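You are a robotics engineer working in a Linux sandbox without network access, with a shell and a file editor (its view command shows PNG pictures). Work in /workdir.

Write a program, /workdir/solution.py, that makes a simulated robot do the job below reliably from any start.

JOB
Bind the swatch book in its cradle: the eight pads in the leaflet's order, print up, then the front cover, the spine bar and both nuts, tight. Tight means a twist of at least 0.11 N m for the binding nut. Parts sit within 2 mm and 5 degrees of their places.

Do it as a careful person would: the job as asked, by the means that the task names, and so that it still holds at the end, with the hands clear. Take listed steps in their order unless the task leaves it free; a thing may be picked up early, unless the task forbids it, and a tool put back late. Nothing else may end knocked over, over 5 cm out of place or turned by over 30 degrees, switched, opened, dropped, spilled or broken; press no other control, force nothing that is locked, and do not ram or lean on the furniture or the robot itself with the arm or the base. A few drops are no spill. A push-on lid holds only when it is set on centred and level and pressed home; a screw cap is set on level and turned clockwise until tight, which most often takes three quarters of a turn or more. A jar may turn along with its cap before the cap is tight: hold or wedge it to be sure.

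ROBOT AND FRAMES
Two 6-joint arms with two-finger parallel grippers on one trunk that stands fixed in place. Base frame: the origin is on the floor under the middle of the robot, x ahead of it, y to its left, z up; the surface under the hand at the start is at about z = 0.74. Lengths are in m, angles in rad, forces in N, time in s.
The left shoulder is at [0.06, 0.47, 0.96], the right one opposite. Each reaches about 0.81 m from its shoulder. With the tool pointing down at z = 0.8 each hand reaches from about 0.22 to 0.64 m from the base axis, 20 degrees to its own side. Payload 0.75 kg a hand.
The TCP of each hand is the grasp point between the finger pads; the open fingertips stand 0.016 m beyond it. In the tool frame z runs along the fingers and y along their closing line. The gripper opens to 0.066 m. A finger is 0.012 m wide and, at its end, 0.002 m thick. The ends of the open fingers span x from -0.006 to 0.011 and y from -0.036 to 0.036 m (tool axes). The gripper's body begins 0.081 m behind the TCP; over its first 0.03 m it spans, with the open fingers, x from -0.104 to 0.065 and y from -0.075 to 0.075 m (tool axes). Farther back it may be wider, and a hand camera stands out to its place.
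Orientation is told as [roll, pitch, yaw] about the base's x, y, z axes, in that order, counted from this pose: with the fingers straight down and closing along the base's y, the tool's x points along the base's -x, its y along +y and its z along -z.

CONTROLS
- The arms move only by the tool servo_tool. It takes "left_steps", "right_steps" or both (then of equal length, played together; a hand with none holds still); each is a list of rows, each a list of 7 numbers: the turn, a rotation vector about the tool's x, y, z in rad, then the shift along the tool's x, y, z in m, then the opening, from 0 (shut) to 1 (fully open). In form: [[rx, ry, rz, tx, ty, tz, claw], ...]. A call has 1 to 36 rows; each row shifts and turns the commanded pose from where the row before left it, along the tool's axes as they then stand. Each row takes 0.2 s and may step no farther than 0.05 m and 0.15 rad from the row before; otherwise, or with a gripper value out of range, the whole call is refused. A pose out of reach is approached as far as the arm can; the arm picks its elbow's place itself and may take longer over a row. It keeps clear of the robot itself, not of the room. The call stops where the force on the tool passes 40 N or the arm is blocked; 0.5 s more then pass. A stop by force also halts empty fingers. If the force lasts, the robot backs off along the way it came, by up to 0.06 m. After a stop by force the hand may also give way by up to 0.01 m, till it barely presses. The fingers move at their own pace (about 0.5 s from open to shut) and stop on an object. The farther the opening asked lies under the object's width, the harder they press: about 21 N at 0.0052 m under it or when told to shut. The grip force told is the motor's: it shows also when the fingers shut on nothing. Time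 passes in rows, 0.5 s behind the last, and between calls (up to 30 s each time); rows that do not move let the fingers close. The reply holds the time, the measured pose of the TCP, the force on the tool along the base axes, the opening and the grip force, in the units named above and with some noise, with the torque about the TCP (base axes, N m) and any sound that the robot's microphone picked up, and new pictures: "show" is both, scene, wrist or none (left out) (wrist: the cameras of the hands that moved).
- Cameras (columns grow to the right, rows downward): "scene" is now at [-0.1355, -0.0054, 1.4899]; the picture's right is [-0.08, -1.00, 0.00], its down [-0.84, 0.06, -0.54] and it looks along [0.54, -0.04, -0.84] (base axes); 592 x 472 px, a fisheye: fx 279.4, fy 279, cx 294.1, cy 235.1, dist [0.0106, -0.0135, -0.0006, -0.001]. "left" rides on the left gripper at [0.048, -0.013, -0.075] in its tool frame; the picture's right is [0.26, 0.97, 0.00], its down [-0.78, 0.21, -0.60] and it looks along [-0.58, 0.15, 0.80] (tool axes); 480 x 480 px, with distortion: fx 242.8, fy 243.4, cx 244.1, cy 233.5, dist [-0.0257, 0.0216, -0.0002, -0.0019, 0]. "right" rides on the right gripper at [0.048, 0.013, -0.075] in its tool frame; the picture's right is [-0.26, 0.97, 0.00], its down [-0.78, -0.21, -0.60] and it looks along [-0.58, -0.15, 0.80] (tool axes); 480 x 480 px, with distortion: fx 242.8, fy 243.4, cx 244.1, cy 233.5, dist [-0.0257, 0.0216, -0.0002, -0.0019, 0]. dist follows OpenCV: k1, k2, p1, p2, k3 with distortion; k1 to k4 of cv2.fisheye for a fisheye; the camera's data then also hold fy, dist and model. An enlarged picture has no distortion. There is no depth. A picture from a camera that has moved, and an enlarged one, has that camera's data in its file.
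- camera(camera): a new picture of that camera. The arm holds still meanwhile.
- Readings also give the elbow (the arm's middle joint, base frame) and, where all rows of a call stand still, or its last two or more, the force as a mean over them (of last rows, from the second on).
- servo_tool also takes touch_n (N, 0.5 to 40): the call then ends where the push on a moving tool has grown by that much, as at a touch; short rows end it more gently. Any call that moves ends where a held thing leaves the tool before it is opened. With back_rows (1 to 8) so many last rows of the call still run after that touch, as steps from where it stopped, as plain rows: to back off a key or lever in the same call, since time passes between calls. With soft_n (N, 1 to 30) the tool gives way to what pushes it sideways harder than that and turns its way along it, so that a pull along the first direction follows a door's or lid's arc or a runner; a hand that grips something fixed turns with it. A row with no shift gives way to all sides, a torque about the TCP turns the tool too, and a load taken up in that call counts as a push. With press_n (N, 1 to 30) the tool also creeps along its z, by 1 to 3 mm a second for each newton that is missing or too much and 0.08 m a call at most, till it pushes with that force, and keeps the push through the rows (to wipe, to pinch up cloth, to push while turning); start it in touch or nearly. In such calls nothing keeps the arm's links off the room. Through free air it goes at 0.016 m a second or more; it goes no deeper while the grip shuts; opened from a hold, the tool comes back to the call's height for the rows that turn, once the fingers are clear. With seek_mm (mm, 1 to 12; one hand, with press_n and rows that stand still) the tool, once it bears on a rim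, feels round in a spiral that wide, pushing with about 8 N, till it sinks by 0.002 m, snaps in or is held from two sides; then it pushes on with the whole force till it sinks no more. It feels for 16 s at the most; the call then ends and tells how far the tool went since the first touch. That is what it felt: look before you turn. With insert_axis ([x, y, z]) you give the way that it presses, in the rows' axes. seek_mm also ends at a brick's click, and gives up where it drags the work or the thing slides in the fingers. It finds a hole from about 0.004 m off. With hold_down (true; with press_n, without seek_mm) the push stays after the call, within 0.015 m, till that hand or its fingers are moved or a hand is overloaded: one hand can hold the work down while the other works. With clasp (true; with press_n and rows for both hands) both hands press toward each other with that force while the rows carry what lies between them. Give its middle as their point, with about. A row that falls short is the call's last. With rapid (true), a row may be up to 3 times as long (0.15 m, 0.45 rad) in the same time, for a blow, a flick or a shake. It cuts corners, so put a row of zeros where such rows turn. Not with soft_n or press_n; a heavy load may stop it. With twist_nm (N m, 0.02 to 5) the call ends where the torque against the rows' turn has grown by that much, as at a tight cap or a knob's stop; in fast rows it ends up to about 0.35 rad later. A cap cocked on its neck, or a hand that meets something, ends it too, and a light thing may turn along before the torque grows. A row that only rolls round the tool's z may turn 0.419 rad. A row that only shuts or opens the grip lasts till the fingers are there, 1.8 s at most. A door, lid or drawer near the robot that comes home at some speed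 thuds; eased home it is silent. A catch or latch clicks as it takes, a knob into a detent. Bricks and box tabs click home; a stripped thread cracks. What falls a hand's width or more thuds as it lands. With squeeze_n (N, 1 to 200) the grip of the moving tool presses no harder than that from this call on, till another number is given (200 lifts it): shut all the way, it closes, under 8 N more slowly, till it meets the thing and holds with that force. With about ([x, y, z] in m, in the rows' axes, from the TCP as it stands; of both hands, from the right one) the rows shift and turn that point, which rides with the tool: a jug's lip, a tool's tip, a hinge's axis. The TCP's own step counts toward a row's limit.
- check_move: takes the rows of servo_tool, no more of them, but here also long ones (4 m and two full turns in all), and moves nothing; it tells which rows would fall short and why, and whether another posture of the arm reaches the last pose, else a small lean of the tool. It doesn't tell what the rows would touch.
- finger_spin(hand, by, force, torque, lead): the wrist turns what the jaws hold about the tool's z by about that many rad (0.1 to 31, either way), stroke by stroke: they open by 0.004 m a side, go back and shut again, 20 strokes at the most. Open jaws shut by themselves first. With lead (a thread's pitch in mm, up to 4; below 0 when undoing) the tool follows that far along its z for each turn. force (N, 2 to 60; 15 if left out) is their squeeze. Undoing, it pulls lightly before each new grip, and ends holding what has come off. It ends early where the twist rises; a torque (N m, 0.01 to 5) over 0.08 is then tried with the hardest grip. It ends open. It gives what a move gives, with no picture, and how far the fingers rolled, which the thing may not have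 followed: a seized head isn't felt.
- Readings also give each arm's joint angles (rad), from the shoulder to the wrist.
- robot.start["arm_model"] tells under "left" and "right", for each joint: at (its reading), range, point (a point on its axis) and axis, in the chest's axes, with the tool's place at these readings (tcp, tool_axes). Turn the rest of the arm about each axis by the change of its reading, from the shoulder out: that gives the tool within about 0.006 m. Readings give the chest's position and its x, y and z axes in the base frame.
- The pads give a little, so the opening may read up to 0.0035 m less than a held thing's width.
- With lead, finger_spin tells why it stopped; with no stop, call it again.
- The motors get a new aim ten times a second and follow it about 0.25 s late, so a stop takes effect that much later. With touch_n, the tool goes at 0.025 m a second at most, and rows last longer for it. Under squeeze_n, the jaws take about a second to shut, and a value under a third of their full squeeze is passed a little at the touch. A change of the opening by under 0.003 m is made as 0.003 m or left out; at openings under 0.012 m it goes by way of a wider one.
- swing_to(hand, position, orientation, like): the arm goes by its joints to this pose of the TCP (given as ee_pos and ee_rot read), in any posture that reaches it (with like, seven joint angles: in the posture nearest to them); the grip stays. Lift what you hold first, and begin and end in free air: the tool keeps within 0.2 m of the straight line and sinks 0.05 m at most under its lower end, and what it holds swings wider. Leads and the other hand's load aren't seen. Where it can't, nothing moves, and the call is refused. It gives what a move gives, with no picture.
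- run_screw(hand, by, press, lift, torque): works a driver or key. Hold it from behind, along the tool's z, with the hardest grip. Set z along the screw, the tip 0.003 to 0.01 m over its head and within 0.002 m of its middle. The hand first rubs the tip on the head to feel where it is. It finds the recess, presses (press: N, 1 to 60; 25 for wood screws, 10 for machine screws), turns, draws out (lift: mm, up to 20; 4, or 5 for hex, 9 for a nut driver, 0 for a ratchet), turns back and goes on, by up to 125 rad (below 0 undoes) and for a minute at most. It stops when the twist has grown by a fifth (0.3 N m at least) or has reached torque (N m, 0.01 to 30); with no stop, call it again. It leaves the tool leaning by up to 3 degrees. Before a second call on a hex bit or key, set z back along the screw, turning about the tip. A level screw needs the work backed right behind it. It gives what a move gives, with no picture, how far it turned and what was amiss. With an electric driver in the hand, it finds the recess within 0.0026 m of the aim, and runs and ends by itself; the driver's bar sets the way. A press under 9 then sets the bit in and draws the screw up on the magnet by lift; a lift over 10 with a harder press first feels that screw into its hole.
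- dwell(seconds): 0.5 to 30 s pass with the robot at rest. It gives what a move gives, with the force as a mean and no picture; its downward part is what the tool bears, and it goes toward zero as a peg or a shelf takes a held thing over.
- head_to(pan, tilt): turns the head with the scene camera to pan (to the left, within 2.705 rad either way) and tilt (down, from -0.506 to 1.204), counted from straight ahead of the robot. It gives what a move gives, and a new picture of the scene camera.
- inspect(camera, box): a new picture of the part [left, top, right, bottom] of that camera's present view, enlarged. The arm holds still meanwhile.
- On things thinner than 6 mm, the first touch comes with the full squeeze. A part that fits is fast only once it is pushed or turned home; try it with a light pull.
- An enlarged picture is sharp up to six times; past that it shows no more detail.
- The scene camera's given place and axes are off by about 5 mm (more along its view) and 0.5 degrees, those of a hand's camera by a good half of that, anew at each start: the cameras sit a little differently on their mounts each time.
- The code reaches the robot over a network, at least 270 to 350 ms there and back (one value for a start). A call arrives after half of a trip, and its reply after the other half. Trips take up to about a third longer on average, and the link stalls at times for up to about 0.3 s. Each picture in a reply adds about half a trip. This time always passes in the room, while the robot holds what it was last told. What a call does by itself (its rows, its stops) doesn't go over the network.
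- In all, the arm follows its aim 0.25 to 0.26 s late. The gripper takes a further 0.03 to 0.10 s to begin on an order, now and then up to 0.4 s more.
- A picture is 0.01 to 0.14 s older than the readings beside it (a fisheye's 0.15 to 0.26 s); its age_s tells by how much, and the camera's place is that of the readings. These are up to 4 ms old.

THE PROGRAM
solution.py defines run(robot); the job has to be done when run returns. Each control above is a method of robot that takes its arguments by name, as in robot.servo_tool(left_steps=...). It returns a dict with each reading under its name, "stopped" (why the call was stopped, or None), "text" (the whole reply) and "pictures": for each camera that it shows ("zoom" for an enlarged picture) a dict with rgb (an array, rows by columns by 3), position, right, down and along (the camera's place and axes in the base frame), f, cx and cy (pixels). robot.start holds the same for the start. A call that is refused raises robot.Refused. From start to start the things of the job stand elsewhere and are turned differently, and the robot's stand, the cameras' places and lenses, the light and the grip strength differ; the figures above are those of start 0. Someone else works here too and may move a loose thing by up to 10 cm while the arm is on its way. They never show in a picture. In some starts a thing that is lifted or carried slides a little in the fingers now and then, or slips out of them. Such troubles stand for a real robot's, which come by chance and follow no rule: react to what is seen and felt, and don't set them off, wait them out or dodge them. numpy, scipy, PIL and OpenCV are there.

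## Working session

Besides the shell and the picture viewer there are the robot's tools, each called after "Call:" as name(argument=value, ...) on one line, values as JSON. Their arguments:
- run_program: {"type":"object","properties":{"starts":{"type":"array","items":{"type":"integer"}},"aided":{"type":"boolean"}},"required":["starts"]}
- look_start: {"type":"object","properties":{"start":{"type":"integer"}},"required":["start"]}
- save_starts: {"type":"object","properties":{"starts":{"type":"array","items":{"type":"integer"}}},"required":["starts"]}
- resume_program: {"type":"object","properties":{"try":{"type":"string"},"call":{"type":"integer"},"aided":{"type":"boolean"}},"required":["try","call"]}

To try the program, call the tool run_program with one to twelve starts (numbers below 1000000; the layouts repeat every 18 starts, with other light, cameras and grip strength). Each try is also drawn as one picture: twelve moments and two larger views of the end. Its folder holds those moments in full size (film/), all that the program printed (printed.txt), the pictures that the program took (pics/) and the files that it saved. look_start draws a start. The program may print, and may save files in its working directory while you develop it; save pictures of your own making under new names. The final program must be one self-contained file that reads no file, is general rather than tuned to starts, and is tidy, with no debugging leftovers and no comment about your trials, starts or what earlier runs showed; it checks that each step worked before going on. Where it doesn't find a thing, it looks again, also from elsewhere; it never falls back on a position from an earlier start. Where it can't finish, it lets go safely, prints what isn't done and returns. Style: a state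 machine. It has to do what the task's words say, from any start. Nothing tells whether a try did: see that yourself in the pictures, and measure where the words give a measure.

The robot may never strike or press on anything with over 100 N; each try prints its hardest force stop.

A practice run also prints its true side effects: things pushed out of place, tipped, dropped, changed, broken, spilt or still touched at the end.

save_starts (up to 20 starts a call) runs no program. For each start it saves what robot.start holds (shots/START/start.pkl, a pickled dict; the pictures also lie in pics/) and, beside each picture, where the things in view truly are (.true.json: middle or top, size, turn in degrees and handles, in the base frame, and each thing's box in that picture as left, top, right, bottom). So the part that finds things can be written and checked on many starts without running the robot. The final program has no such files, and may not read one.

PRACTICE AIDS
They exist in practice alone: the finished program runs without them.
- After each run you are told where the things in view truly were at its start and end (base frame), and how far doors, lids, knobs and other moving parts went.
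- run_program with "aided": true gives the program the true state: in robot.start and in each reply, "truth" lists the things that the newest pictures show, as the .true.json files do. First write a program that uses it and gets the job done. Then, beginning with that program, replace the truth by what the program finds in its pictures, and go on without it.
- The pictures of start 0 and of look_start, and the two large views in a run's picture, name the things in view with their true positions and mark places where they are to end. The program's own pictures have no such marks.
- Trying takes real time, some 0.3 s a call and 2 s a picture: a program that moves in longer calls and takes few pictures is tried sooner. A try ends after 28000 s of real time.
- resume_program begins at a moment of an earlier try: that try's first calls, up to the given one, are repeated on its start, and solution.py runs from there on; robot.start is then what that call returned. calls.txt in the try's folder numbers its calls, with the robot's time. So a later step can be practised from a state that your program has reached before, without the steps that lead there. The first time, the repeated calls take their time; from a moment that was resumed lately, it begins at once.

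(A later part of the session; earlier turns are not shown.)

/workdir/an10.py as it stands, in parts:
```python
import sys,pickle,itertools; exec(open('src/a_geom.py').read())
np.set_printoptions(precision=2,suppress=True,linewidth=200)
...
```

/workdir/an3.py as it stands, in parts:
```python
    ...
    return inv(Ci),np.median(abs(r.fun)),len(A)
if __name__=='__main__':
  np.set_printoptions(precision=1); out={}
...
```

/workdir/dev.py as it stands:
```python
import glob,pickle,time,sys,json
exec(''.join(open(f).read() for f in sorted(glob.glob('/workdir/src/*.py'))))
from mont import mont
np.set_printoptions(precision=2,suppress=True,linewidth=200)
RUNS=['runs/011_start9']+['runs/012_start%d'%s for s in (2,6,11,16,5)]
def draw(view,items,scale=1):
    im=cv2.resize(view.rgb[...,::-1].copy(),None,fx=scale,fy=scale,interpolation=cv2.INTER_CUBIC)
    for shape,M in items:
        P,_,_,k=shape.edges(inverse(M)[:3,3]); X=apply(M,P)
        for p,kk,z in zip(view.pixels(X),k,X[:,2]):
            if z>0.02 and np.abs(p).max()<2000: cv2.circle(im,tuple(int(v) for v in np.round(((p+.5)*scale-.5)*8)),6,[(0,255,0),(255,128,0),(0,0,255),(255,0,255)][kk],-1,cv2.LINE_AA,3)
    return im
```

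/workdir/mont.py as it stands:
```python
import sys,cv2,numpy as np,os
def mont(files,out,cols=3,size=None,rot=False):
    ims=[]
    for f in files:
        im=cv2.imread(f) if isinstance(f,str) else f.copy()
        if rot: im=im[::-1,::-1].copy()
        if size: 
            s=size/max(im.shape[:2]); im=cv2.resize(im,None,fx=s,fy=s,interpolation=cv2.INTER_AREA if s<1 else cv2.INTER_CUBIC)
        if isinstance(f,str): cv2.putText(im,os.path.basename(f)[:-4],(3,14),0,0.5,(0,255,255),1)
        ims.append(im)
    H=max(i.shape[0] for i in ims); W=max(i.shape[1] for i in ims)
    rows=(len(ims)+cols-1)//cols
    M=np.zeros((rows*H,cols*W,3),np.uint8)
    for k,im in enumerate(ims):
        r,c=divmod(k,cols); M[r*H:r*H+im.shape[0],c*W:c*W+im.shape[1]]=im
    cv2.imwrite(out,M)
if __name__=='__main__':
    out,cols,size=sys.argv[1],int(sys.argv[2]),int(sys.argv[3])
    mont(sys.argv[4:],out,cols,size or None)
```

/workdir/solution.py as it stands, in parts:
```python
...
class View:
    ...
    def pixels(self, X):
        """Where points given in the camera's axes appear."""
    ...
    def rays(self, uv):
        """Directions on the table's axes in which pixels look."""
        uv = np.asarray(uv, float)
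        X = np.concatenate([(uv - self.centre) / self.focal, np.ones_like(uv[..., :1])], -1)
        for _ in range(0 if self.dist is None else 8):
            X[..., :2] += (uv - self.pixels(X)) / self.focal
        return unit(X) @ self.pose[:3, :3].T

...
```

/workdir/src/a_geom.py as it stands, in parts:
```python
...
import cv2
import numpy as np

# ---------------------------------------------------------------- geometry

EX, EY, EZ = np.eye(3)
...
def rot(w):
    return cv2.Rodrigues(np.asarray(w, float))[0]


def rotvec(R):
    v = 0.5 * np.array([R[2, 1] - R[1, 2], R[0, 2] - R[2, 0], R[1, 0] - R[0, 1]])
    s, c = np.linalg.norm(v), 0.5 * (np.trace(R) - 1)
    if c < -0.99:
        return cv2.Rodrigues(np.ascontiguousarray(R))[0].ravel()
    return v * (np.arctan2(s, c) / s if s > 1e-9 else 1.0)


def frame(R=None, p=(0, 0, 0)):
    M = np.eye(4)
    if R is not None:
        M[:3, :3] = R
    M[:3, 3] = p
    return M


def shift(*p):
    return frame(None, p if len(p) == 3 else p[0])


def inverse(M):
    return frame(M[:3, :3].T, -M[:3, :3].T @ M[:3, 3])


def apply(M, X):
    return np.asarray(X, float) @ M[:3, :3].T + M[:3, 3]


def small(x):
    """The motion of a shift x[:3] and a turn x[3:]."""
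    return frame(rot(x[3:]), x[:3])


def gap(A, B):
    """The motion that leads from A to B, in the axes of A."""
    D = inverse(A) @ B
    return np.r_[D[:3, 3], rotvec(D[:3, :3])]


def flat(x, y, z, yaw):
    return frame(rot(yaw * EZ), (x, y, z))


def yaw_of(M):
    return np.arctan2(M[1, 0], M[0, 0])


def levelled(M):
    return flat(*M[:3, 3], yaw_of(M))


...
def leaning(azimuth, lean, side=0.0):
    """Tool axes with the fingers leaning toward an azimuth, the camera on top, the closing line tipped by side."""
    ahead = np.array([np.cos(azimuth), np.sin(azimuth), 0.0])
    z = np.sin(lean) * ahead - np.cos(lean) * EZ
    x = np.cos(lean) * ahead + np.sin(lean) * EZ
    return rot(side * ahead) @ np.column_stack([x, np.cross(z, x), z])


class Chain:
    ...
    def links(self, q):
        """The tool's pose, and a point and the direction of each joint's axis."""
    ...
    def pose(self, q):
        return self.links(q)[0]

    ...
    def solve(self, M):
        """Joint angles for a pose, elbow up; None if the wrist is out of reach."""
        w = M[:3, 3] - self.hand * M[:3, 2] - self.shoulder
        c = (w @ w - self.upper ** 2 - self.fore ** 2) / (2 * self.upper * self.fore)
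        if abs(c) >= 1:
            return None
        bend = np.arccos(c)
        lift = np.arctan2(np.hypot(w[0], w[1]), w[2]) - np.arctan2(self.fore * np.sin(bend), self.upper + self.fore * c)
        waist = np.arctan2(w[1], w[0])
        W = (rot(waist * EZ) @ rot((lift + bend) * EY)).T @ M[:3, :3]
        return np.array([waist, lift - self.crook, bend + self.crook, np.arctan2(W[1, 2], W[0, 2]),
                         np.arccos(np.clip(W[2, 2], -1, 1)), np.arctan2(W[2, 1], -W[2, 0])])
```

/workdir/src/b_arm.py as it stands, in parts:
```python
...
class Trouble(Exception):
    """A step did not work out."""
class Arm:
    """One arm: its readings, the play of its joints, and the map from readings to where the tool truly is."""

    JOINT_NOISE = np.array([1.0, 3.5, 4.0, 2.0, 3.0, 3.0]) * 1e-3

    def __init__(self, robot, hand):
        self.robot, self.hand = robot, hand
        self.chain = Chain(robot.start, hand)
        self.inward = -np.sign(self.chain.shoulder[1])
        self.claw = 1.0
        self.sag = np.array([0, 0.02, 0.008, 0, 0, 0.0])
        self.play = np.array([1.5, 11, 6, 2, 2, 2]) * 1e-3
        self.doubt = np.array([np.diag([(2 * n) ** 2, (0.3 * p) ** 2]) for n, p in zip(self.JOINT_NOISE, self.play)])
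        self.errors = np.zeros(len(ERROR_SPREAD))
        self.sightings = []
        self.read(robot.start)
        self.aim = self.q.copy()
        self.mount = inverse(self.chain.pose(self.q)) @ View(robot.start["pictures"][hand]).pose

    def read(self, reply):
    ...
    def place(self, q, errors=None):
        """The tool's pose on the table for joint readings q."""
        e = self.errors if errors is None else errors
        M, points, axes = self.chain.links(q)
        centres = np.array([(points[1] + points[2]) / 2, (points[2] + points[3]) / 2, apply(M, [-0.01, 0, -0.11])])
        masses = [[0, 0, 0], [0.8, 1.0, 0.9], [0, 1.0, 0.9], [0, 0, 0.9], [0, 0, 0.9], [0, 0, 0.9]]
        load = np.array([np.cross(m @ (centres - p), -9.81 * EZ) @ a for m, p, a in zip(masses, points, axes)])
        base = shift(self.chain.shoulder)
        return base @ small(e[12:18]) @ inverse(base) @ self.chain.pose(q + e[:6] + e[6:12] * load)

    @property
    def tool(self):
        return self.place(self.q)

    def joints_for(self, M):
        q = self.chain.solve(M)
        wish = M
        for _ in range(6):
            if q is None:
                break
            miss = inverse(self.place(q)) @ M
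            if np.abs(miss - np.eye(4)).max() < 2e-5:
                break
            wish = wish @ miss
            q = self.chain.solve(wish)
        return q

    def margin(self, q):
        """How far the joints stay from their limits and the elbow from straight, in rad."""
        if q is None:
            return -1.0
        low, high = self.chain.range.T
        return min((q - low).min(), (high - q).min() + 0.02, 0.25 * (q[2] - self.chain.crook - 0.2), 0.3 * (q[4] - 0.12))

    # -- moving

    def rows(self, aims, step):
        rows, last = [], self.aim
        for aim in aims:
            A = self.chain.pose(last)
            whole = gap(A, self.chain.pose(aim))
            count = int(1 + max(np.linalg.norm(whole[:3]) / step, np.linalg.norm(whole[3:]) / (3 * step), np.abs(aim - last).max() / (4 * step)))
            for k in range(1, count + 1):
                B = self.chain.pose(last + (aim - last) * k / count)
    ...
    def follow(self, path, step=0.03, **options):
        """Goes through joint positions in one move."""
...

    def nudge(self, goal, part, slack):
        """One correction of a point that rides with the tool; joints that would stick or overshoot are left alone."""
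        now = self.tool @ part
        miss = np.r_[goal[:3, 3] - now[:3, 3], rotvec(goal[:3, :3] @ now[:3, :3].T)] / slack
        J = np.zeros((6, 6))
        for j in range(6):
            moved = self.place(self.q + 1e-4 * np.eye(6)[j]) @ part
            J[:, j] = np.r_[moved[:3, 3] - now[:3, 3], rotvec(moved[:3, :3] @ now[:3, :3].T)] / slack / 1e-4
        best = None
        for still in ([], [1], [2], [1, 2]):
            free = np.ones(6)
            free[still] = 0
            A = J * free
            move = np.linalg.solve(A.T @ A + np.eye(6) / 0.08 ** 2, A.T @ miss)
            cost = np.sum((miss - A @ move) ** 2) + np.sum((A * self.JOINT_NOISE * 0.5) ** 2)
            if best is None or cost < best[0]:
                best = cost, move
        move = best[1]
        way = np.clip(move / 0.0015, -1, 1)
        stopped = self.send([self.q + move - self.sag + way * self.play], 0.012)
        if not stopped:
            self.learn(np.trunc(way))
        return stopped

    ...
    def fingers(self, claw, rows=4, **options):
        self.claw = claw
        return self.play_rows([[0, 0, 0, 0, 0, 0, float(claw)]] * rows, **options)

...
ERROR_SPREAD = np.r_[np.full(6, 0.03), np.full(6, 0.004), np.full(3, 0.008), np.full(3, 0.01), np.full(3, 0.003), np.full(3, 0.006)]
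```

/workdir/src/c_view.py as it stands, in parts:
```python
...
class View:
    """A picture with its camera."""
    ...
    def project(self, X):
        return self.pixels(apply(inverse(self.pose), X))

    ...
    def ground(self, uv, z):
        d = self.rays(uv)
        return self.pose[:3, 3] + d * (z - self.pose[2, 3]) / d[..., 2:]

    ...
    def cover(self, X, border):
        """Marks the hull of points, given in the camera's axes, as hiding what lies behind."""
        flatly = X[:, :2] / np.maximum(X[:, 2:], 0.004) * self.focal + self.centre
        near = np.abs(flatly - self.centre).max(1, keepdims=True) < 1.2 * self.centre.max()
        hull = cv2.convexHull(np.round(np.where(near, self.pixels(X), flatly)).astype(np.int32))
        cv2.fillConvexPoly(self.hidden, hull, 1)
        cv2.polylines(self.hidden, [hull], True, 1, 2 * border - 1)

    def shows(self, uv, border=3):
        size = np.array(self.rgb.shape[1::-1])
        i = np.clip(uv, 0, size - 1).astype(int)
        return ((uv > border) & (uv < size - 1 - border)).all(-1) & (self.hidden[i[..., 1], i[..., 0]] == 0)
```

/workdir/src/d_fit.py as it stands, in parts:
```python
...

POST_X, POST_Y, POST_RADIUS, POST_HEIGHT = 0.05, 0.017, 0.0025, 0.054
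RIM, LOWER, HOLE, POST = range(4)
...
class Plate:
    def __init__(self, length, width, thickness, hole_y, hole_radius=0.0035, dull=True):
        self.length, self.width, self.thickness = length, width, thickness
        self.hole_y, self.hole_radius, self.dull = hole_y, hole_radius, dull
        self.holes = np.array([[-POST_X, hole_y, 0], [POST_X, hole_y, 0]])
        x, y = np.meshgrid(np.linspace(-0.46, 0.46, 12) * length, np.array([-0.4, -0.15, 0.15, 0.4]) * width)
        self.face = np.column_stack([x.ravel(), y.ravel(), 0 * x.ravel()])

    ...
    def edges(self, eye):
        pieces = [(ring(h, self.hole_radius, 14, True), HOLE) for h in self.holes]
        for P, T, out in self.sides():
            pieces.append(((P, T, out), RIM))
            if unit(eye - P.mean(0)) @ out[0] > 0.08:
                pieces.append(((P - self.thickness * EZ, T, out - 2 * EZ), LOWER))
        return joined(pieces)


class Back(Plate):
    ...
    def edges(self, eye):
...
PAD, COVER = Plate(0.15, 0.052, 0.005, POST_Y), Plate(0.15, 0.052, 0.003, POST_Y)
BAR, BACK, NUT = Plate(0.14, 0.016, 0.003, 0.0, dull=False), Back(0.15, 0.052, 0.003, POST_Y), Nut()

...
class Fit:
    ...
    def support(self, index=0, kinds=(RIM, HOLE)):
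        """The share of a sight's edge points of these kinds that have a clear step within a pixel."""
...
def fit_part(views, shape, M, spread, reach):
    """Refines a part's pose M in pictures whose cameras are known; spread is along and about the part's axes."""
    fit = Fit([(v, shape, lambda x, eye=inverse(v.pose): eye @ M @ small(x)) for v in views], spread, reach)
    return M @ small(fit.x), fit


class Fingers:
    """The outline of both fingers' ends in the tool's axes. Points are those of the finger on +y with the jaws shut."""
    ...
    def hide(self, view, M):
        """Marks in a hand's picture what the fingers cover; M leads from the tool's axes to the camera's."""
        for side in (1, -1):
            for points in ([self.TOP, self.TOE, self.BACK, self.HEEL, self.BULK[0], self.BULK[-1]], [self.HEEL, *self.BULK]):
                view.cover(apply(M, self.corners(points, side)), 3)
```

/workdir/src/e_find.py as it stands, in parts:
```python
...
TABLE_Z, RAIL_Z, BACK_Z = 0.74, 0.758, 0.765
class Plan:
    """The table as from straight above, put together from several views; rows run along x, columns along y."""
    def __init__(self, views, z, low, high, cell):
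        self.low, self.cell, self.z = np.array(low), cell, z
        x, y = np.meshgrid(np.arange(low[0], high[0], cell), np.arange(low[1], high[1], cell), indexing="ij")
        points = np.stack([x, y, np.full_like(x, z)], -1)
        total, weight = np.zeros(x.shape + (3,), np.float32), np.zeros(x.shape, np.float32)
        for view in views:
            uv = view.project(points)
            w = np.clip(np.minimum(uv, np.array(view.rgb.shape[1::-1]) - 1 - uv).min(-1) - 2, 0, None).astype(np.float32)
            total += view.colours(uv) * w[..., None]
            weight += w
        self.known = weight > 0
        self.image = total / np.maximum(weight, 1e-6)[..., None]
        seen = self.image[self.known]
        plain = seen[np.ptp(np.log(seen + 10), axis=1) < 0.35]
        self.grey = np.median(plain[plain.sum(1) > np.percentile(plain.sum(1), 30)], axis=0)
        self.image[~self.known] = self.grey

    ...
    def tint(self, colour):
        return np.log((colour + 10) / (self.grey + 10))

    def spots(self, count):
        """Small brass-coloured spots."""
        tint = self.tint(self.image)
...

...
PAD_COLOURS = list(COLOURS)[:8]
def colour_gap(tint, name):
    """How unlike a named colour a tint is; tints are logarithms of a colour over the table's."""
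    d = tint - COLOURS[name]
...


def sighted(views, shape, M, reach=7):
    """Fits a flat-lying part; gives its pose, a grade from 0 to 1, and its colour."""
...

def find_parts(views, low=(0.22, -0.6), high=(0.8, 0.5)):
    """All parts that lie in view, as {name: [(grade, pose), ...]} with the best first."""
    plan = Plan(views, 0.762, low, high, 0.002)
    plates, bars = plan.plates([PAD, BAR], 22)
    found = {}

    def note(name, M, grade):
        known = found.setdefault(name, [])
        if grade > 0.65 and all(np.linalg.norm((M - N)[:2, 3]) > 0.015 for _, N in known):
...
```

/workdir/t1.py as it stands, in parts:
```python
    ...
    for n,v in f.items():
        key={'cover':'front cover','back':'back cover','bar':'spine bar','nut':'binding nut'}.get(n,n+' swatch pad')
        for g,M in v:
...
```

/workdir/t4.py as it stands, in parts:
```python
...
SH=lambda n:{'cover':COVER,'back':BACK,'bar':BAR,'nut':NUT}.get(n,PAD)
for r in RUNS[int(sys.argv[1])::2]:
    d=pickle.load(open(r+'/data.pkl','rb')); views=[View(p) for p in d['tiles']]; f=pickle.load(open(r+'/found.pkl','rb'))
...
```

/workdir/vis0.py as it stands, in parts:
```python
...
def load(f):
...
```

```bash
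cd /workdir; sed -i 's/POST_HEIGHT = 0.05, 0.017,/POST_HEIGHT = 0.05, 0.016,/; s/hole_radius=0.0035/hole_radius=0.0033/; s/Plate(0.14, 0.016, 0.003, 0.0, dull=False)/Plate(0.14, 0.016, 0.003, 0.0, 0.003, dull=False)/; s/@ out\[0\] > 0.08/@ out[0] > 0.15/' src/d_fit.py
export OMP_NUM_THREADS=1; python t1.py >/dev/null;  python t4.py 0 > tmp/o0 & python t4.py 1 >tmp/o1; wait
cat > t6.py <<'E'
exec(open('dev.py').read())
from scipy.optimize import least_squares
for r in RUNS:
    S,parts,mounts=pickle.load(open(r+'/sight.pkl','rb')); d=pickle.load(open(r+'/data.pkl','rb'))
    S=[s for s in S if s[3][2,3]<.3 and s[2]!='back']
    names=sorted({s[2] for s in S}); pics=sorted({s[5] for s in S}); cam0={s[5]:s[6].pose for s in S}
    L=[np.linalg.cholesky(s[4]).T for s in S]
    def unpack(x):
        P={n:parts[n]@flat(x[3*i],x[3*i+1],0,x[3*i+2]) for i,n in enumerate(names)}; o=3*len(names)
        return P,{k:cam0[k]@small(x[o+6*i:o+6*i+6]) for i,k in enumerate(pics)}
    def res(x):
        P,C=unpack(x); return np.concatenate([l@gap(s[3],inverse(C[s[5]])@P[s[2]]) for s,l in zip(S,L)]+[x[:3*len(names)]/np.tile([.004,.004,.02],len(names))])
    o=least_squares(res,np.zeros(3*len(names)+6*len(pics)),loss='cauchy',f_scale=1.5,x_scale=1e-3,max_nfev=15); P,C=unpack(o.x)
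    Hs={k:o.jac[:,3*len(names)+6*i:][:,:6].T@o.jac[:,3*len(names)+6*i:][:,:6] for i,k in enumerate(pics)}
    print(r,'rms',np.median(np.abs(o.fun))*1.48)
    tr=d['truth']; T=np.array([[*(P[n][:2,3]-tr[n+' swatch pad'][0]['centre'][:2]),(yaw_of(P[n])-np.radians(tr[n+' swatch pad'][0]['yaw']))] for n in PAD_COLOURS]); print('  vs truth std',T.std(0)*1e3)
    pickle.dump((P,[(d['hand'][k][0],d['hand'][k][1],C[k],Hs[k]) for k in pics],mounts,d['start']),open(r+'/cams.pkl','wb'))
E
python t6.py
cat > t7.py <<'E'
exec(open('dev.py').read())
from scipy.optimize import least_squares
for r in RUNS:
    P,cams,mounts,start=pickle.load(open(r+'/cams.pkl','rb'))
    class R: pass
    R.start=start
    for h in('left','right'):
        arm=Arm(R,h); cs=[c for c in cams if c[0]==h]; mount=mounts[h]
        def miss(e,c): return gap(c[2],arm.place(c[1],e)@small(e[18:24])@mount)
        Ls=[np.linalg.cholesky(np.linalg.inv(np.linalg.inv(c[3]+np.eye(6))+np.diag([.0003]*3+[.002]*3)**2)).T for c in cs]
        o=least_squares(lambda e:np.r_[np.concatenate([l@miss(e,c) for c,l in zip(cs,Ls)]),e/ERROR_SPREAD],np.zeros(24),x_scale=1e-2,loss='soft_l1')
        e=o.x; tip=np.array([gap(c[2]@inverse(mount),arm.place(c[1],e)@small(e[18:24])) for c in cs])
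        print(r[-7:],h[0],len(cs),'res',np.median(np.abs(tip),0)*1.48e3,'off',np.round(e[:6]*1e3),'flex',np.round(e[7:11]*1e3,1),'base',np.round(e[12:18]*1e3),'m',np.round(e[18:]*1e3))
E
python t7.py
```

```text
runs/011_start9 rms 0.8461099680325844
  vs truth std [1.59 1.28 7.27]
runs/012_start2 rms 0.5088668918965886
  vs truth std [1.75 0.69 0.89]
runs/012_start6 rms 1.096958704056142
  vs truth std [2.44 1.71 3.75]
runs/012_start11 rms 0.8671846834958906
  vs truth std [1.02 1.01 3.13]
runs/012_start16 rms 0.7879227104899066
  vs truth std [0.63 0.85 1.09]
runs/012_start5 rms 0.9436362342530372
  vs truth std [1.04 1.38 1.95]
_start9 l 11 res [0.98 0.9  0.85 6.57 7.14 7.11] off [-10.   5. -10.  21.  35.   3.] flex [-1.3  0.8 -0.1  3.6] base [14.  5.  4. -2. 20. -1.] m [ 1.  1. -1.  8. -1.  0.]
_start9 r 11 res [0.9  0.38 0.35 2.9  4.29 1.05] off [-24. -29.  17.  59.  14.  28.] flex [ 1.  -0.1  0.7  0.2] base [ 7.  1.  2. -3.  4. -2.] m [ 1. -1. -1.  2.  0.  1.]
_start2 l 11 res [0.28 1.1  0.29 2.75 2.42 4.27] off [  4.   4.   8.   5.   2. -15.] flex [-0.4  0.2 -0.6 -1.5] base [-2. -6. -0. -0. -2.  0.] m [-0.  1.  1.  5. -1. -1.]
_start2 r 11 res [0.55 0.27 0.33 4.29 3.01 4.38] off [  7.  11.  -3.  -3. -18.   7.] flex [-0.1 -1.3 -0.7 -1.6] base [-4. -7.  1. -2. -5.  1.] m [-1. -0. -1. -5.  4.  0.]
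_start6 l 8 res [0.84 1.57 1.6  7.24 2.39 4.6 ] off [ -9.   8.  -7.  41. -20.  10.] flex [-2.5  7.6 -0.7  1.6] base [  4. -11.  -8.   5.  -3.  -1.] m [-3.  4. -2. -3. -2.  0.]
_start6 r 11 res [0.82 2.2  0.7  7.65 7.12 6.82] off [ 4. 10.  2. 21. -4. 23.] flex [-0.3  0.2  0.7 -0.6] base [  4.  -5.  -2.   3. -14.   0.] m [-2.  1.  3.  1. -0.  1.]
start11 l 7 res [0.75 0.3  0.67 1.64 5.34 7.24] off [-10.  -4.   8.  15. -17.  -4.] flex [ 0.3 -1.3 -0.6  1.6] base [-5.  0. -4. -0. -2. -1.] m [ 1.  0.  0.  2. -2. -0.]
start11 r 11 res [0.53 0.61 0.89 5.47 4.99 7.33] off [-9. 10. -1. 26. 26.  6.] flex [-0.1 -0.4  0.5 -0.5] base [-1. -3.  0.  8.  2. -1.] m [-1. -1.  1. -3. -1.  0.]
start16 l 11 res [ 1.07  0.44  0.85  5.97 11.33  4.73] off [ 10. -22.  15. -36.  19.  -2.] flex [ 0.5 -2.2 -0.7 -0.4] base [10.  4. -1. -1. 13.  1.] m [ 1.  1.  0. -2.  0. -0.]
start16 r 10 res [0.52 0.57 0.52 2.73 4.9  2.81] off [ 26.   3.   2. -77.  26.  -8.] flex [ 0.1 -1.8 -0.5  0.2] base [ 8. -0.  0.  3.  2.  2.] m [-1.  1.  0. -7. -5. -0.]
_start5 l 11 res [1.04 0.67 0.91 6.53 4.37 5.9 ] off [-2. -3.  8. -2. -9. 36.] flex [-0.5 -2.2  0.5 -1.2] base [ 9.  2.  5.  9.  6. -0.] m [-2.  2.  1.  6.  0.  1.]
_start5 r 11 res [0.39 0.7  0.31 4.54 5.47 3.94] off [-17. -15.   4.  44.   2.  23.] flex [ 0.1  0.7 -1.2  0.3] base [ 8.  1.  4. -1.  4. -2.] m [-2. -1.  2. -0.  4.  1.]
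```

```bash
cd /workdir; python - <<'E'
s=open('t6.py').read()
s=s.replace("    L=[np","""    tr=d['truth']; key=lambda n:{'cover':'front cover','bar':'spine bar'}.get(n,n+' swatch pad')
    parts={n:flat(*tr[key(n)][0]['centre'][:2],parts[n][2,3],np.radians(tr[key(n)][0]['yaw'])) for n in names}
    for k in pics:
        s=max([s for s in S if s[5]==k],key=lambda s:np.linalg.slogdet(s[4])[1]); cam0[k]=parts[s[2]]@inverse(s[3])
    L=[np""").replace("[.004,.004,.02]","[.0003,.0003,.002]").replace("    o=least_squares(res,np.zeros(3*len(names)+6*len(pics)),loss='cauchy',f_scale=1.5,x_scale=1e-3,max_nfev=15)","    o=least_squares(res,np.zeros(3*len(names)+6*len(pics)),loss='soft_l1',f_scale=1,x_scale='jac',max_nfev=25); o=least_squares(res,o.x,loss='cauchy',f_scale=1,x_scale='jac',max_nfev=15)")
s=s.replace("for r in RUNS:","for r in RUNS[int(sys.argv[1])::2]:")
open('t6.py','w').write(s)
E
export OMP_NUM_THREADS=1; python t6.py 0 & python t6.py 1; wait; python t7.py
```

```text
runs/012_start2 rms 0.520542033111038
  vs truth std [0.48 0.32 1.46]
runs/012_start11 rms 0.4787717298094489
  vs truth std [0.23 0.36 2.62]
runs/012_start5 rms 0.5554925772342109
  vs truth std [0.48 0.41 1.87]
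runs/011_start9 rms 0.5319303386993949
  vs truth std [0.3  0.47 3.97]
runs/012_start6 rms 0.7688403898055247
  vs truth std [0.17 0.46 3.71]
runs/012_start16 rms 0.46520049669145397
  vs truth std [0.41 0.25 1.35]
_start9 l 11 res [0.26 0.21 0.34 3.31 2.79 2.55] off [-8. -1. -3. 19. 35.  0.] flex [-0.2 -0.4  0.8  0.6] base [ 7.  1.  3.  2. 10. -1.] m [ 0.  0. -0.  4. -2.  0.]
_start9 r 11 res [0.41 0.44 0.39 2.44 3.19 1.  ] off [-16. -17.  15.  61.  18.  27.] flex [ 0.9 -1.1 -0.1  0.6] base [ 7. -3.  4. -4.  0. -2.] m [-0. -0. -0.  2.  3.  1.]
_start2 l 11 res [0.64 0.75 0.6  4.41 2.29 3.2 ] off [ -3. -14.  14.   8.   0. -19.] flex [ 0.5 -0.1  0.7 -1.9] base [ 3.  1. -1. -2.  1. -0.] m [-1. -0.  2.  4.  1. -1.]
_start2 r 11 res [0.47 0.38 0.36 3.56 2.08 3.14] off [  3.  10.  -3.  -3. -17.   7.] flex [-0.2 -0.8 -0.4 -1.3] base [-3.  0.  1. -2. -3.  0.] m [-1. -0. -1. -6.  4.  0.]
_start6 l 8 res [0.38 1.1  0.22 5.8  4.67 6.45] off [-13.   8.  -6.  46. -14.   9.] flex [-1.8  2.5 -1.1  0.7] base [-1. -4. -2.  9.  1. -1.] m [-3.  1.  2.  2.  0.  0.]
_start6 r 11 res [0.26 0.54 0.51 2.3  1.28 3.03] off [-4. -1.  3. 19. -7. 22.] flex [-0.3  0.9  0.8  0.4] base [ 0. -2. -3.  4. -4. -0.] m [-1.  0.  1. -0.  1.  1.]
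start11 l 7 res [0.35 0.09 0.28 4.   2.33 3.65] off [ -5. -30.  17.  19. -16. -11.] flex [ 1.8 -3.1 -0.1  1.4] base [-2.  1. -9. -3. -2. -1.] m [ 0. -0.  1. -2. -2. -0.]
start11 r 11 res [0.27 0.2  0.2  3.12 3.81 2.68] off [-7. -3.  5. 24. 27.  7.] flex [ 0.3 -1.  -0.6 -0.8] base [ 7. -3. -3.  7.  5. -1.] m [-1.  0. -0. -0.  3.  0.]
start16 l 11 res [0.32 0.55 0.3  2.54 3.02 1.58] off [  9. -11.  10. -33.  21.  -3.] flex [-0.  -2.  -0.9 -1.5] base [ 7.  2.  1. -1. 10.  1.] m [-0.  1.  0.  3.  3. -0.]
start16 r 10 res [0.31 0.55 0.79 2.02 1.75 1.58] off [ 23.   8.  -2. -78.  23. -10.] flex [ 0.2 -0.2 -0.4  1.4] base [ 5.  2.  4.  2. -0.  2.] m [-1.  0.  0. -5. -2. -0.]
_start5 l 11 res [0.46 0.66 0.46 2.83 1.35 2.21] off [ -2.   8.   1.   0. -10.  34.] flex [-0.3 -1.6 -0.4  0. ] base [-1.  1.  3.  5. -3. -0.] m [-1.  0. -0.  4. -1.  1.]
_start5 r 11 res [0.39 0.57 0.2  4.62 2.01 2.27] off [-16.  -7.   4.  50.   7.  19.] flex [ 0.1 -0.4 -1.7  1.2] base [ 2. -1.  3. -1.  2. -2.] m [-1. -1.  1. -2. -0.  1.]
```

```bash
cd /workdir; cat > t2.py <<'E'
exec(open('dev.py').read())
def level(views,poses):
    eye=views[0].pose[:3,3]; H=np.diag(1/np.square([.008,.01,.01])); g=np.zeros(3); zs=[]
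    for M in poses:
        N,fit=fit_part([v for v in views if v.shows(v.project(M[:3,3]),30)],PAD,M,np.array([.02,.02,.02,.01,.01,.04]),4)
        var=np.linalg.inv(fit.information)[2,2]*.25+.0005**2; d=N[:3,3]-eye; a=np.array([1,d[1],-d[0]])
        H+=np.outer(a,a)/var; g+=a*(M[2,3]-N[2,3])/var; zs.append((N[2,3]-M[2,3],var**.5))
    x=np.linalg.solve(H,g); print('  z',np.array(zs).T[0]*1e3,np.array(zs).T[1].mean()*1e3,'x',x*1e3)
    return shift(eye)@small([0,0,x[0],x[1],x[2],0])@shift(-eye)
def vs(P,tr):
    A=np.array([P[n][:2,3] for n in PAD_COLOURS]); B=np.array([tr[n+' swatch pad'][0]['centre'][:2] for n in PAD_COLOURS]); a,b=[(m-m.mean(0))@[1,1j] for m in(A,B)]
    k=(a.conj()@b); k/=abs(k); e=a*k-b; return round(np.sqrt(np.mean(abs(e)**2))*1e3,2),round(np.linalg.norm(a)/np.linalg.norm(b),4)
for r in RUNS:
    d=pickle.load(open(r+'/data.pkl','rb')); views=[View(p) for p in d['tiles']]; f=pickle.load(open(r+'/found.pkl','rb'))
    P={n:f[n][0][1] for n in PAD_COLOURS}; print(r,vs(P,d['truth']))
    for it in range(2):
        px={n:views[1].project(M[:3,3]) for n,M in P.items()}
        C=level(views,P.values())
        for v in views: v.pose=C@v.pose
        P={n:sighted(views,PAD,flat(*views[1].ground(px[n],.763),yaw_of(M)),4)[0] for n,M in P.items()}; print('  ',vs(P,d['truth']))
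E
python t2.py
```

```text
runs/011_start9 (np.float64(2.3), np.float64(1.0094))
  z [4.9  5.76 6.81 3.47 6.39 5.73 6.81 4.52] 0.9392714560898288 x [-1.87 -4.21  6.37]
   (np.float64(0.93), np.float64(1.0036))
  z [2.29 0.98 0.5  1.82 1.93 2.51 1.44 2.5 ] 0.9405604867715676 x [-1.83  2.57 -0.14]
   (np.float64(0.71), np.float64(1.0021))
runs/012_start2 (np.float64(0.54), np.float64(0.9994))
  z [ 0.02 -3.62 -3.89 -1.37 -2.86  0.29 -4.05 -0.34] 1.0867903517887378 x [2.56 6.34 1.5 ]
   (np.float64(0.62), np.float64(1.0018))
  z [ 0.08 -0.9  -0.71 -1.26  0.15  0.38 -0.98 -0.2 ] 1.0877293145566433 x [1.34 0.65 1.54]
   (np.float64(0.71), np.float64(1.0022))
runs/012_start6 (np.float64(2.33), np.float64(0.9918))
  z [-7.91 -7.12 -4.59 -4.87 -5.87 -5.51 -7.91 -4.69] 1.074302332757927 x [ 4.78  1.59 -2.27]
   (np.float64(0.83), np.float64(0.9981))
  z [-2.87 -3.22  0.55 -1.47 -2.78 -1.45 -3.29 -1.09] 1.07208928781448 x [4.32 0.97 3.41]
   (np.float64(0.7), np.float64(0.9998))
runs/012_start11 (np.float64(1.38), np.float64(0.9948))
  z [-5.8  -7.56 -8.55 -6.03 -6.01 -7.36 -7.88 -6.88] 1.3582205239192169 x [ 3.23  2.39 -5.79]
   (np.float64(0.37), np.float64(1.0004))
  z [-1.66 -1.47 -3.31 -2.26 -0.75 -2.64 -2.16 -2.71] 1.3533999305141162 x [-0.22 -0.62 -3.45]
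   (np.float64(0.63), np.float64(1.0021))
runs/012_start16 (np.float64(1.41), np.float64(1.0049))
  z [3.42 0.42 1.81 2.31 0.84 4.17 0.62 3.  ] 1.063916540998187 x [0.57 4.58 5.05]
   (np.float64(0.8), np.float64(1.0026))
  z [ 0.88  0.27  0.89  0.79  0.9   1.42 -0.03  1.1 ] 1.0657057929017717 x [-0.3   1.06  0.96]
   (np.float64(0.66), np.float64(1.0019))
runs/012_start5 (np.float64(2.51), np.float64(1.0095))
  z [3.82 3.74 5.47 2.1  3.07 4.3  3.82 2.57] 1.1613402631249088 x [ 1.   -1.82  7.36]
   (np.float64(1.35), np.float64(1.0052))
  z [ 1.88  0.65  0.94  0.33  0.4   1.11 -0.05  0.64] 1.1634784467144341 x [0.66 1.09 2.28]
   (np.float64(1.13), np.float64(1.0044))
```

```bash
cd /workdir; cat > t8.py <<'E'
exec(open('dev.py').read())
def truth(n):
    tr={}
    for f in sorted(glob.glob('shots/%d/**/*.true.json'%n,recursive=True)):
        t=json.load(open(f)); t=t['things'] if isinstance(t,dict) else t
        for x in t:
            if all(np.linalg.norm(np.subtract(x.get('centre',[0]*3),y.get('centre',[0]*3)))>.005 for y in tr.get(x['name'],[])): tr.setdefault(x['name'],[]).append(x)
    return tr
CR={0:(.518,-.11),1:(.518,.04),2:(.568,.04),3:(.618,.09),4:(.568,-.06),5:(.568,-.01),6:(.568,-.11),7:(.568,-.06),8:(.518,-.01),9:(.518,-.01),10:(.518,.04),11:(.618,-.06),12:(.518,.04),13:(.518,-.01),14:(.518,-.01),15:(.618,-.06),16:(.568,.09),17:(.518,-.01)}
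if __name__=='__main__':
  class R: start=pickle.load(open('shots/0/start.pkl','rb'))
  arms={h:Arm(R,h) for h in('left','right')}; print(arms['left'].chain.range.T,arms['left'].chain.crook)
  def tool(a,M,s,l,b):
    az=yaw_of(M)+(np.pi if a.inward>0 else 0); Rm=leaning(az,l,-a.inward*b); tip=M[:3,3]-s*np.array([np.cos(az),np.sin(az),0])-.008*EZ
    return frame(Rm,tip-Rm@Fingers.TOE)
  def need(a,M,smax=.06,lmax=42):
    for b in range(0,40,2):
        for s in (.03,smax):
            for l in (lmax,30,15,0):
                if a.margin(a.chain.solve(tool(a,M,s,np.radians(l),np.radians(b))))>.03: return b
    return 99
  for n in range(18):
    tr=truth(n); o=[]
    for k in PAD_COLOURS+['front cover','spine bar']:
        t=tr.get(k+' swatch pad',tr.get(k))
        if not t: o.append('  ? '); continue
        M=flat(*t[0]['centre'][:2],.763,np.radians(t[0]['yaw'])); b=[need(a,M) for a in arms.values()]
        o.append('%s%-3d'%('LR'[int(b[1]<b[0])],min(b)) if k in PAD_COLOURS else '%d/%d'%tuple(b))
    print(n,CR[n],'cradle',[need(a,flat(*CR[n],.78,-np.pi/2)) for a in arms.values()],[need(a,flat(*CR[n],.82,-np.pi/2),lmax=52) for a in arms.values()],' '.join(o),[t['centre'][:2] for t in tr.get('binding nut',[])])
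E
python t8.py
```

```text
[[-3.05 -1.82  0.03 -3.05 -1.83 -3.05]
 [ 3.05  1.22  3.11  3.05  2.2   3.05]] 0.19582633008811945
0 (0.518, -0.11) cradle [2, 0] [0, 0] R0   L0   L0   R0   L0   R0   L0   R0   0/0 0/0 [[0.48, -0.482], [0.44, -0.435]]
1 (0.518, 0.04) cradle [0, 0] [0, 0] R0   L0   L0   L0   L0   R0   L0   L0   0/0 0/0 [[0.448, -0.327], [0.58, -0.34]]
2 (0.568, 0.04) cradle [0, 2] [0, 0] R0   L0   L0   L0   L0   R2   L0   R0   0/0 0/0 [[0.483, -0.313], [0.582, -0.341]]
3 (0.618, 0.09) cradle [0, 99] [0, 32] R0   L0   L0   L0   L0   R14  L0   L0   0/0 0/6 []
4 (0.568, -0.06) cradle [6, 0] [0, 0] R0   L0   L10  R0   L0   R0   L0   R0   0/0 0/0 [[0.405, -0.412], [0.548, -0.412]]
5 (0.568, -0.01) cradle [0, 0] [0, 0] R0   L0   L0   R0   L0   R0   L0   R0   0/0 0/0 [[0.411, -0.376], [0.474, -0.351]]
6 (0.568, -0.11) cradle [22, 0] [14, 0] R0   L0   L0   R0   L0   R0   L0   R0   0/0 0/0 [[0.491, -0.444], [0.587, -0.451]]
7 (0.568, -0.06) cradle [6, 0] [0, 0] R0   L0   L6   R0   L0   R0   L0   R0   0/0 0/0 [[0.371, -0.365], [0.61, -0.436]]
8 (0.518, -0.01) cradle [0, 0] [0, 0] R0   L0   L0   R0   L0   R0   L0   R0   0/0 0/0 [[0.431, -0.389], [0.51, -0.371]]
9 (0.518, -0.01) cradle [0, 0] [0, 0] R0   L0   L0   L0   L0   R0   L0   R0   0/0 0/0 [[0.387, -0.334], [0.503, -0.373]]
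10 (0.518, 0.04) cradle [0, 0] [0, 0] R0   L0   L0   L0   L0   R0   L0   L0   0/0 0/0 [[0.432, -0.29], [0.432, -0.332]]
11 (0.618, -0.06) cradle [28, 2] [22, 0] R0   L0   L24  R0   L0   R14  L0   R0   0/0 22/0 [[0.565, -0.443], [0.673, -0.383]]
12 (0.518, 0.04) cradle [0, 0] [0, 0] R0   L0   L0   L0   L0   R0   L0   L0   0/0 0/0 [[0.351, -0.332], [0.413, -0.317]]
13 (0.518, -0.01) cradle [0, 0] [0, 0] R0   L0   L0   L0   L0   R0   L0   R0   0/0 0/0 [[0.359, -0.394], [0.569, -0.383]]
14 (0.518, -0.01) cradle [0, 0] [0, 0] R0   L0   L0   L0   L0   R0   L0   R0   0/0 0/0 [[0.394, -0.309]]
15 (0.618, -0.06) cradle [28, 2] [22, 0] R0   L0   L22  R0   L0   R0   L0   R0   0/0 0/0 [[0.421, -0.416]]
16 (0.568, 0.09) cradle [0, 14] [0, 8] R0   L0   L0   L0   L0   R0   L0   L0   0/0 0/22 [[0.446, -0.282], [0.644, -0.261]]
17 (0.518, -0.01) cradle [0, 0] [0, 0] R0   L0   L0   L0   L0   R0   L0   R0   0/0 0/0 [[0.442, -0.364]]
```

```bash
cd /workdir; python - <<'E'
s=open('src/a_geom.py').read()
s=s.replace('''        """Joint angles for a pose, elbow up; None if the wrist is out of reach."""''','''        """Joint angles for a pose, elbow up; for one out of reach, those of the nearly straight arm."""''')
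s=s.replace('''        c = (w @ w - self.upper ** 2 - self.fore ** 2) / (2 * self.upper * self.fore)
        if abs(c) >= 1:
            return None
''','''        c = np.clip((w @ w - self.upper ** 2 - self.fore ** 2) / (2 * self.upper * self.fore), -0.9, 0.995)
''')
s=s.replace('''def levelled(M):''','''def between(A, B, share):
    """The pose that lies a share of the straight way from A to B."""
    return frame(A[:3, :3] @ rot(share * rotvec(A[:3, :3].T @ B[:3, :3])), A[:3, 3] + share * (B - A)[:3, 3])


def levelled(M):''')
s=s.replace('''import numpy as np
''','''import numpy as np
from scipy.optimize import least_squares, linear_sum_assignment
''')
open('src/a_geom.py','w').write(s)

s=open('src/b_arm.py').read()
s=s.replace('''    JOINT_NOISE = np.array([1.0, 3.5, 4.0, 2.0, 3.0, 3.0]) * 1e-3
''','''    JOINT_NOISE = np.array([1.0, 3.5, 4.0, 2.0, 3.0, 3.0]) * 1e-3
    # offsets of the six joints, then shift and turn of the shoulder, then of the tool
    ERROR_SPREAD = np.repeat([0.03, 0.008, 0.01, 0.0015, 0.005], [6, 3, 3, 3, 3])
    FULL_WIDTH = 0.066
''')
s=s.replace("np.zeros(len(ERROR_SPREAD))","np.zeros(len(self.ERROR_SPREAD))")
s=s[:s.index("\n\nERROR_SPREAD")]
a=s.index("        M, points, axes = self.chain.links(q)\n        centres"); b=s.index("    @property\n    def tool")
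s=s[:a]+'''        base = shift(self.chain.shoulder)
        return base @ small(e[6:12]) @ inverse(base) @ self.chain.pose(q + e[:6]) @ small(e[12:])

    def refit(self):
        """Fits the arm's errors to the camera poses that pictures of the table have given."""
        floor = np.diag(np.repeat([0.0006, 0.003], 3) ** 2)
        weights = [np.linalg.cholesky(np.linalg.inv(np.linalg.inv(known) + floor)).T for _, _, known in self.sightings]

        def misses(e):
            return np.concatenate([e / self.ERROR_SPREAD] + [
                w @ gap(camera, self.place(q, e) @ self.mount) for (q, camera, _), w in zip(self.sightings, weights)])

        self.errors = least_squares(misses, self.errors, loss="soft_l1", f_scale=2, x_scale=0.01).x

'''+s[b:]
s=s.replace('''            if q is None:
                break
            miss = inverse(self.place(q)) @ M
            if np.abs(miss - np.eye(4)).max() < 2e-5:
                break
''','''            miss = inverse(self.place(q)) @ M
            if np.abs(miss - np.eye(4)).max() < 2e-5:
                break
''')
s=s.replace('''        if q is None:
            return -1.0
''','')
s=s.replace('''    # -- moving
''','''    def look(self):
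        view = View(self.robot.camera(camera=self.hand)["pictures"][self.hand])
        view.pose = self.tool @ self.mount
        Fingers(self.width).hide(view, inverse(self.mount))
        return view

    def measure_mount(self):
        """Finds the camera's place on the gripper from the fingers' outline at two openings."""
        views = []
        for claw in (0.3, 1.0):
            self.fingers(claw)
            views.append((View(self.robot.camera(camera=self.hand)["pictures"][self.hand]), Fingers(self.width)))
        for guess in (shift(x, y, 0) for x in (0, 0.005, -0.005) for y in (0, 0.005, -0.005)):
            fit = Fit([(view, shape, lambda x: inverse(self.mount) @ guess @ small(x)) for view, shape in views],
                      np.repeat([0.004, 0.005], 3), 16)
            if min(fit.support(0), fit.support(1)) > 0.75:
                self.mount = inverse(guess @ small(fit.x)) @ self.mount
                return True
        return False

    # -- moving
''')
s=s.replace('''    def nudge(self''','''    def line_to(self, goal, start=None):
        start = self.tool if start is None else start
        whole = gap(start, goal)
        count = int(1 + np.linalg.norm(whole[:3]) / 0.025 + np.linalg.norm(whole[3:]) / 0.2)
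        return [self.joints_for(between(start, goal, k / count)) for k in range(1, count + 1)]

    def glide(self, goal, step=0.012):
        """Moves the tool along a straight line."""
        if self.follow(self.line_to(goal), step):
            raise Trouble(f"the {self.hand} arm met something")

    def travel(self, goal, height=0.885):
        """Rises to a safe height, crosses over and comes down on the goal."""
        def raised(M):
            return shift(0, 0, max(0.0, height - M[2, 3])) @ M

        path = self.line_to(raised(self.tool)) if self.tool[2, 3] < height - 0.005 else []
        path.append(self.joints_for(raised(goal)))
        if goal[2, 3] < height:
            path += self.line_to(goal, raised(goal))
        if self.follow(path):
            raise Trouble(f"the {self.hand} arm met something")

    def park(self):
        self.travel(frame(leaning(0.94 * self.inward, 0.5), [0.36, -0.45 * self.inward, 0.98]))

    def nudge(self''')
open('src/b_arm.py','w').write(s)

s=open('src/e_find.py').read()
s=s.replace('''            w = np.clip(np.minimum(uv, np.array(view.rgb.shape[1::-1]) - 1 - uv).min(-1) - 2, 0, None).astype(np.float32)
''','''            w = np.minimum(uv, np.array(view.rgb.shape[1::-1]) - 1 - uv).min(-1).astype(np.float32) * view.shows(uv)
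''')
a=s.index("def find_parts")
s=s[:a]+'''def find_parts(plan, views):
    """All parts that lie in view, as {name: [pose, ...]} with the likeliest first."""
    plates, bars = plan.plates([PAD, BAR], 18)
    seen = []
    for x, y, yaw in plates:
        M, grade, colour = max((sighted(views, PAD, flat(x, y, RAIL_Z + PAD.thickness, yaw + turn)) for turn in (0, np.pi)),
                               key=lambda s: s[1])
        name = min(PAD_COLOURS + ["black"], key=lambda n: colour_gap(plan.tint(colour), n))
        if colour_gap(plan.tint(colour), name) > 0.45:
            continue
        if name != "black":
            seen.append((name, M, grade))
            continue
        back = max((sighted(views, BACK, flat(x + dx, y, BACK_Z, yaw)) for dx in (-0.004, 0.004)), key=lambda s: s[1])
        if back[1] > 0.7:
            seen.append(("back", *back[:2]))
        else:
            seen.append(("cover", *sighted(views, COVER, flat(*M[:2, 3], RAIL_Z + COVER.thickness, yaw_of(M)))[:2]))
    for x, y, yaw in bars[:8]:
        seen.append(("bar", *sighted(views, BAR, flat(x, y, RAIL_Z + BAR.thickness, yaw))[:2]))
    eye = views[0].pose[:3, 3]
    for x, y, _ in plan.spots(8):
        centre = eye + ([x, y, plan.z] - eye) * (eye[2] - TABLE_Z - 0.007) / (eye[2] - plan.z)
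        M, grade, colour = sighted(views, NUT, flat(*centre[:2], TABLE_Z + NUT.thickness, 0), 5)
        seen.append(("nut", M, grade if colour_gap(plan.tint(colour), "brass") < 0.7 else 0))
    found = {}
    for name, M, grade in sorted(seen, key=lambda s: -s[2]):
        if grade > 0.7 and all(np.linalg.norm((M - N)[:2, 3]) > 0.015 for N in found.get(name, [])):
            found.setdefault(name, []).append(M)
    return found


def read_leaflet(view):
    """The pads' colours as panels 2 to 9 of the leaflet show them and the leaflet's corners in the picture, or None."""
    light = cv2.GaussianBlur(view.image.min(-1), (0, 0), 0.8)
    readings = []
    for level in np.percentile(light, 98) * np.arange(0.92, 0.6, -0.04):
        paper = cv2.morphologyEx((light > level).astype(np.uint8), cv2.MORPH_CLOSE, np.ones((5, 5)))
        paper = cv2.drawContours(paper, cv2.findContours(paper, cv2.RETR_EXTERNAL, cv2.CHAIN_APPROX_NONE)[0], -1, 1, -1)
        outlines = cv2.findContours(cv2.morphologyEx(paper, cv2.MORPH_OPEN, np.ones((31, 31))), cv2.RETR_EXTERNAL, cv2.CHAIN_APPROX_NONE)[0]
        if not outlines:
            continue
        outline = max(outlines, key=cv2.contourArea)[:, 0]
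        corners = np.float32([outline[np.argmax(outline @ way)] for way in ((-1, -1), (1, -1), (1, 1), (-1, 1))])
        if cv2.contourArea(corners) < 0.05 * light.size:
            continue
        sheet = cv2.warpPerspective(view.image, cv2.getPerspectiveTransform(corners, np.float32([[0, 0], [500, 0], [500, 400], [0, 400]])), (500, 400))
        white = np.percentile(sheet.reshape(-1, 3), 75, axis=0)
        tints = []
        for panel in range(1, 9):
            u, v = 58 + 96 * (panel % 5), 99 + 114 * (panel // 5)
            tints.append(np.log((np.median(sheet[v - 4:v + 5, u - 18:u + 19], axis=(0, 1)) + 10) / (white + 10)) + 0.5)
        gaps = np.array([[colour_gap(tint, name) for name in PAD_COLOURS] for tint in tints])
        panels, colours = linear_sum_assignment(gaps)
        readings.append((gaps[panels, colours].max(), [PAD_COLOURS[k] for k in colours], corners))
        note("leaflet", level, gaps[panels, colours], readings[-1][1]); keep("sheet", sheet)  #DEV
    best = min(readings, key=lambda r: r[0], default=None)
    return best[1:] if best and best[0] < 0.4 else None


class Head:
    """The scene camera. Its axes, levelled on the pads, are the table's axes for everything else."""

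    AIMS = [(-0.1, 0.8), (0.1, 0.7), (-0.3, 0.9)]

    def __init__(self, robot):
        self.robot, self.error, self.turns, self.leaflet = robot, np.eye(4), 0, None

    def turn(self):
        """Takes the next of its aims."""
        pan, tilt = self.AIMS[self.turns % len(self.AIMS)]
        self.turns += 1
        self.whole = View(self.robot.head_to(pan=pan, tilt=tilt)["pictures"]["scene"])

    def zoom(self, point, half):
        size = np.array(self.whole.rgb.shape[1::-1])
        u, v = np.clip(self.whole.project(np.array(point, float)), half, size - half).astype(int).tolist()
        view = View(self.robot.inspect(camera="scene", box=[u - half, v - half, u + half, v + half])["pictures"]["zoom"])
        view.pose = self.whole.pose @ self.error @ inverse(self.whole.pose) @ view.pose
        if self.leaflet is not None:
            view.cover(self.leaflet @ view.pose[:3, :3], 3)
        return view

    def read_order(self):
        view = self.zoom([0.8, 0.02, 0.87], 100)
        reading = read_leaflet(view)
        if reading:
            self.leaflet = view.rays(reading[1])
            return reading[0]
        return None

    def survey(self):
        self.views = [self.zoom([0.49, y, 0.76], 70) for y in (0.24, -0.07, -0.38)]
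        return self.find()

    def find(self):
        self.plan = Plan(self.views, 0.762, (0.22, -0.6), (0.82, 0.5), 0.002)
        return find_parts(self.plan, self.views)

    def level(self, pads):
        """Corrects the camera's height and tilt so that pads on their rails come out at their true size."""
        eye = self.views[0].pose[:3, 3].copy()
        H, g = np.diag(1 / np.square([0.008, 0.01, 0.01])), np.zeros(3)
        for M in pads:
            N, _ = fit_part([v for v in self.views if v.shows(v.project(M[:3, 3]), 30)], PAD, M, np.array([0.03] * 3 + [0.01, 0.01, 0.04]), 4)
            lever = np.array([1, N[1, 3] - eye[1], eye[0] - N[0, 3]]) / 0.001
            H += np.outer(lever, lever)
            g += lever * (M[2, 3] - N[2, 3]) / 0.001
        x = np.linalg.solve(H, g)
        change = shift(eye) @ small([0, 0, x[0], x[1], x[2], 0]) @ shift(-eye)
        self.error = inverse(self.whole.pose) @ change @ self.whole.pose @ self.error
        self.leaflet = self.leaflet @ change[:3, :3].T
        for view in self.views:
            view.pose = change @ view.pose
'''
open('src/e_find.py','w').write(s)
E
cat > devhooks.py <<'E'


import pickle, os, time as _time
np.set_printoptions(precision=2, suppress=True, linewidth=200)
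_log = [None, 0, 0]
def note(*a):
    if _log[0] is None: _log[0] = open('log.txt', 'w')
    print('%4d' % _log[1], *[('%.4g' % x if isinstance(x, (float, np.floating)) else x) for x in a], file=_log[0], flush=True)
def keep(tag, rgb):
    os.makedirs('dev', exist_ok=True); _log[2] += 1
    cv2.imwrite('dev/%04d_%03d_%s.jpg' % (_log[1], _log[2] % 1000, tag), np.clip(rgb, 0, 255).astype(np.uint8)[..., ::-1], [cv2.IMWRITE_JPEG_QUALITY, 93])
def snap(tag, view, *items):
    im = cv2.resize(view.rgb, None, fx=2, fy=2, interpolation=cv2.INTER_CUBIC)
    for shape, W in items:
        M = inverse(view.pose) @ W; P, _, _, k = shape.edges(inverse(M)[:3, 3]); X = apply(M, P)
        for p, kk, z in zip(view.pixels(X), k, X[:, 2]):
            if z > 0.02 and np.abs(p).max() < 2000: cv2.circle(im, tuple(int(v) for v in np.round(((p + .5) * 2 - .5) * 8)), 7, [(0, 255, 0), (0, 128, 255), (255, 0, 0), (255, 0, 255), (0, 255, 255)][kk], -1, cv2.LINE_AA, 3)
    keep(tag, im)
class Spy:
    def __init__(s, robot): s.__dict__['r'] = robot
    def __getattr__(s, n):
        a = getattr(s.r, n)
        if n in ('start', 'Refused'): return a
        def f(**k):
            _log[1] += 1
            r = a(**k); s.__dict__['last'] = r
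            if r.get('stopped'): note('STOPPED', n, r['stopped'])
            if 'truth' in r: s.__dict__['truth'] = r['truth']
            for line in r.get('text', '').splitlines():
                if 'sound' in line.lower() or 'hear' in line.lower(): note('SOUND', line)
            return r
        return f
E
cat > e7.py <<'E'

def run(robot):
    robot=Spy(robot)
    arms={h:Arm(robot,h) for h in ('left','right')}
    for a in arms.values(): a.park()
    head=Head(robot); head.turn(); out={}
    lv=head.zoom([0.8,0.02,0.87],100); order=head.read_order(); f=head.survey(); print(order,{k:len(v) for k,v in f.items() if len(v)!=1},len(f))
    pickle.dump(([vars(v) for v in [lv]+head.views]),open('data.pkl','wb'))
E
cat > build.sh <<'E'
cat src/*.py devhooks.py $1 > solution.py
E
sh build.sh e7.py; python -c "import ast;ast.parse(open('solution.py').read())"; sed -i 's/^np.set_print.*/&\ndef note(*a): pass\ndef keep(*a): pass\ndef snap(*a): pass\ndef mkview(d):\n    v=View.__new__(View); v.__dict__.update(d); return v/' dev.py
```

```text
(no output)
```

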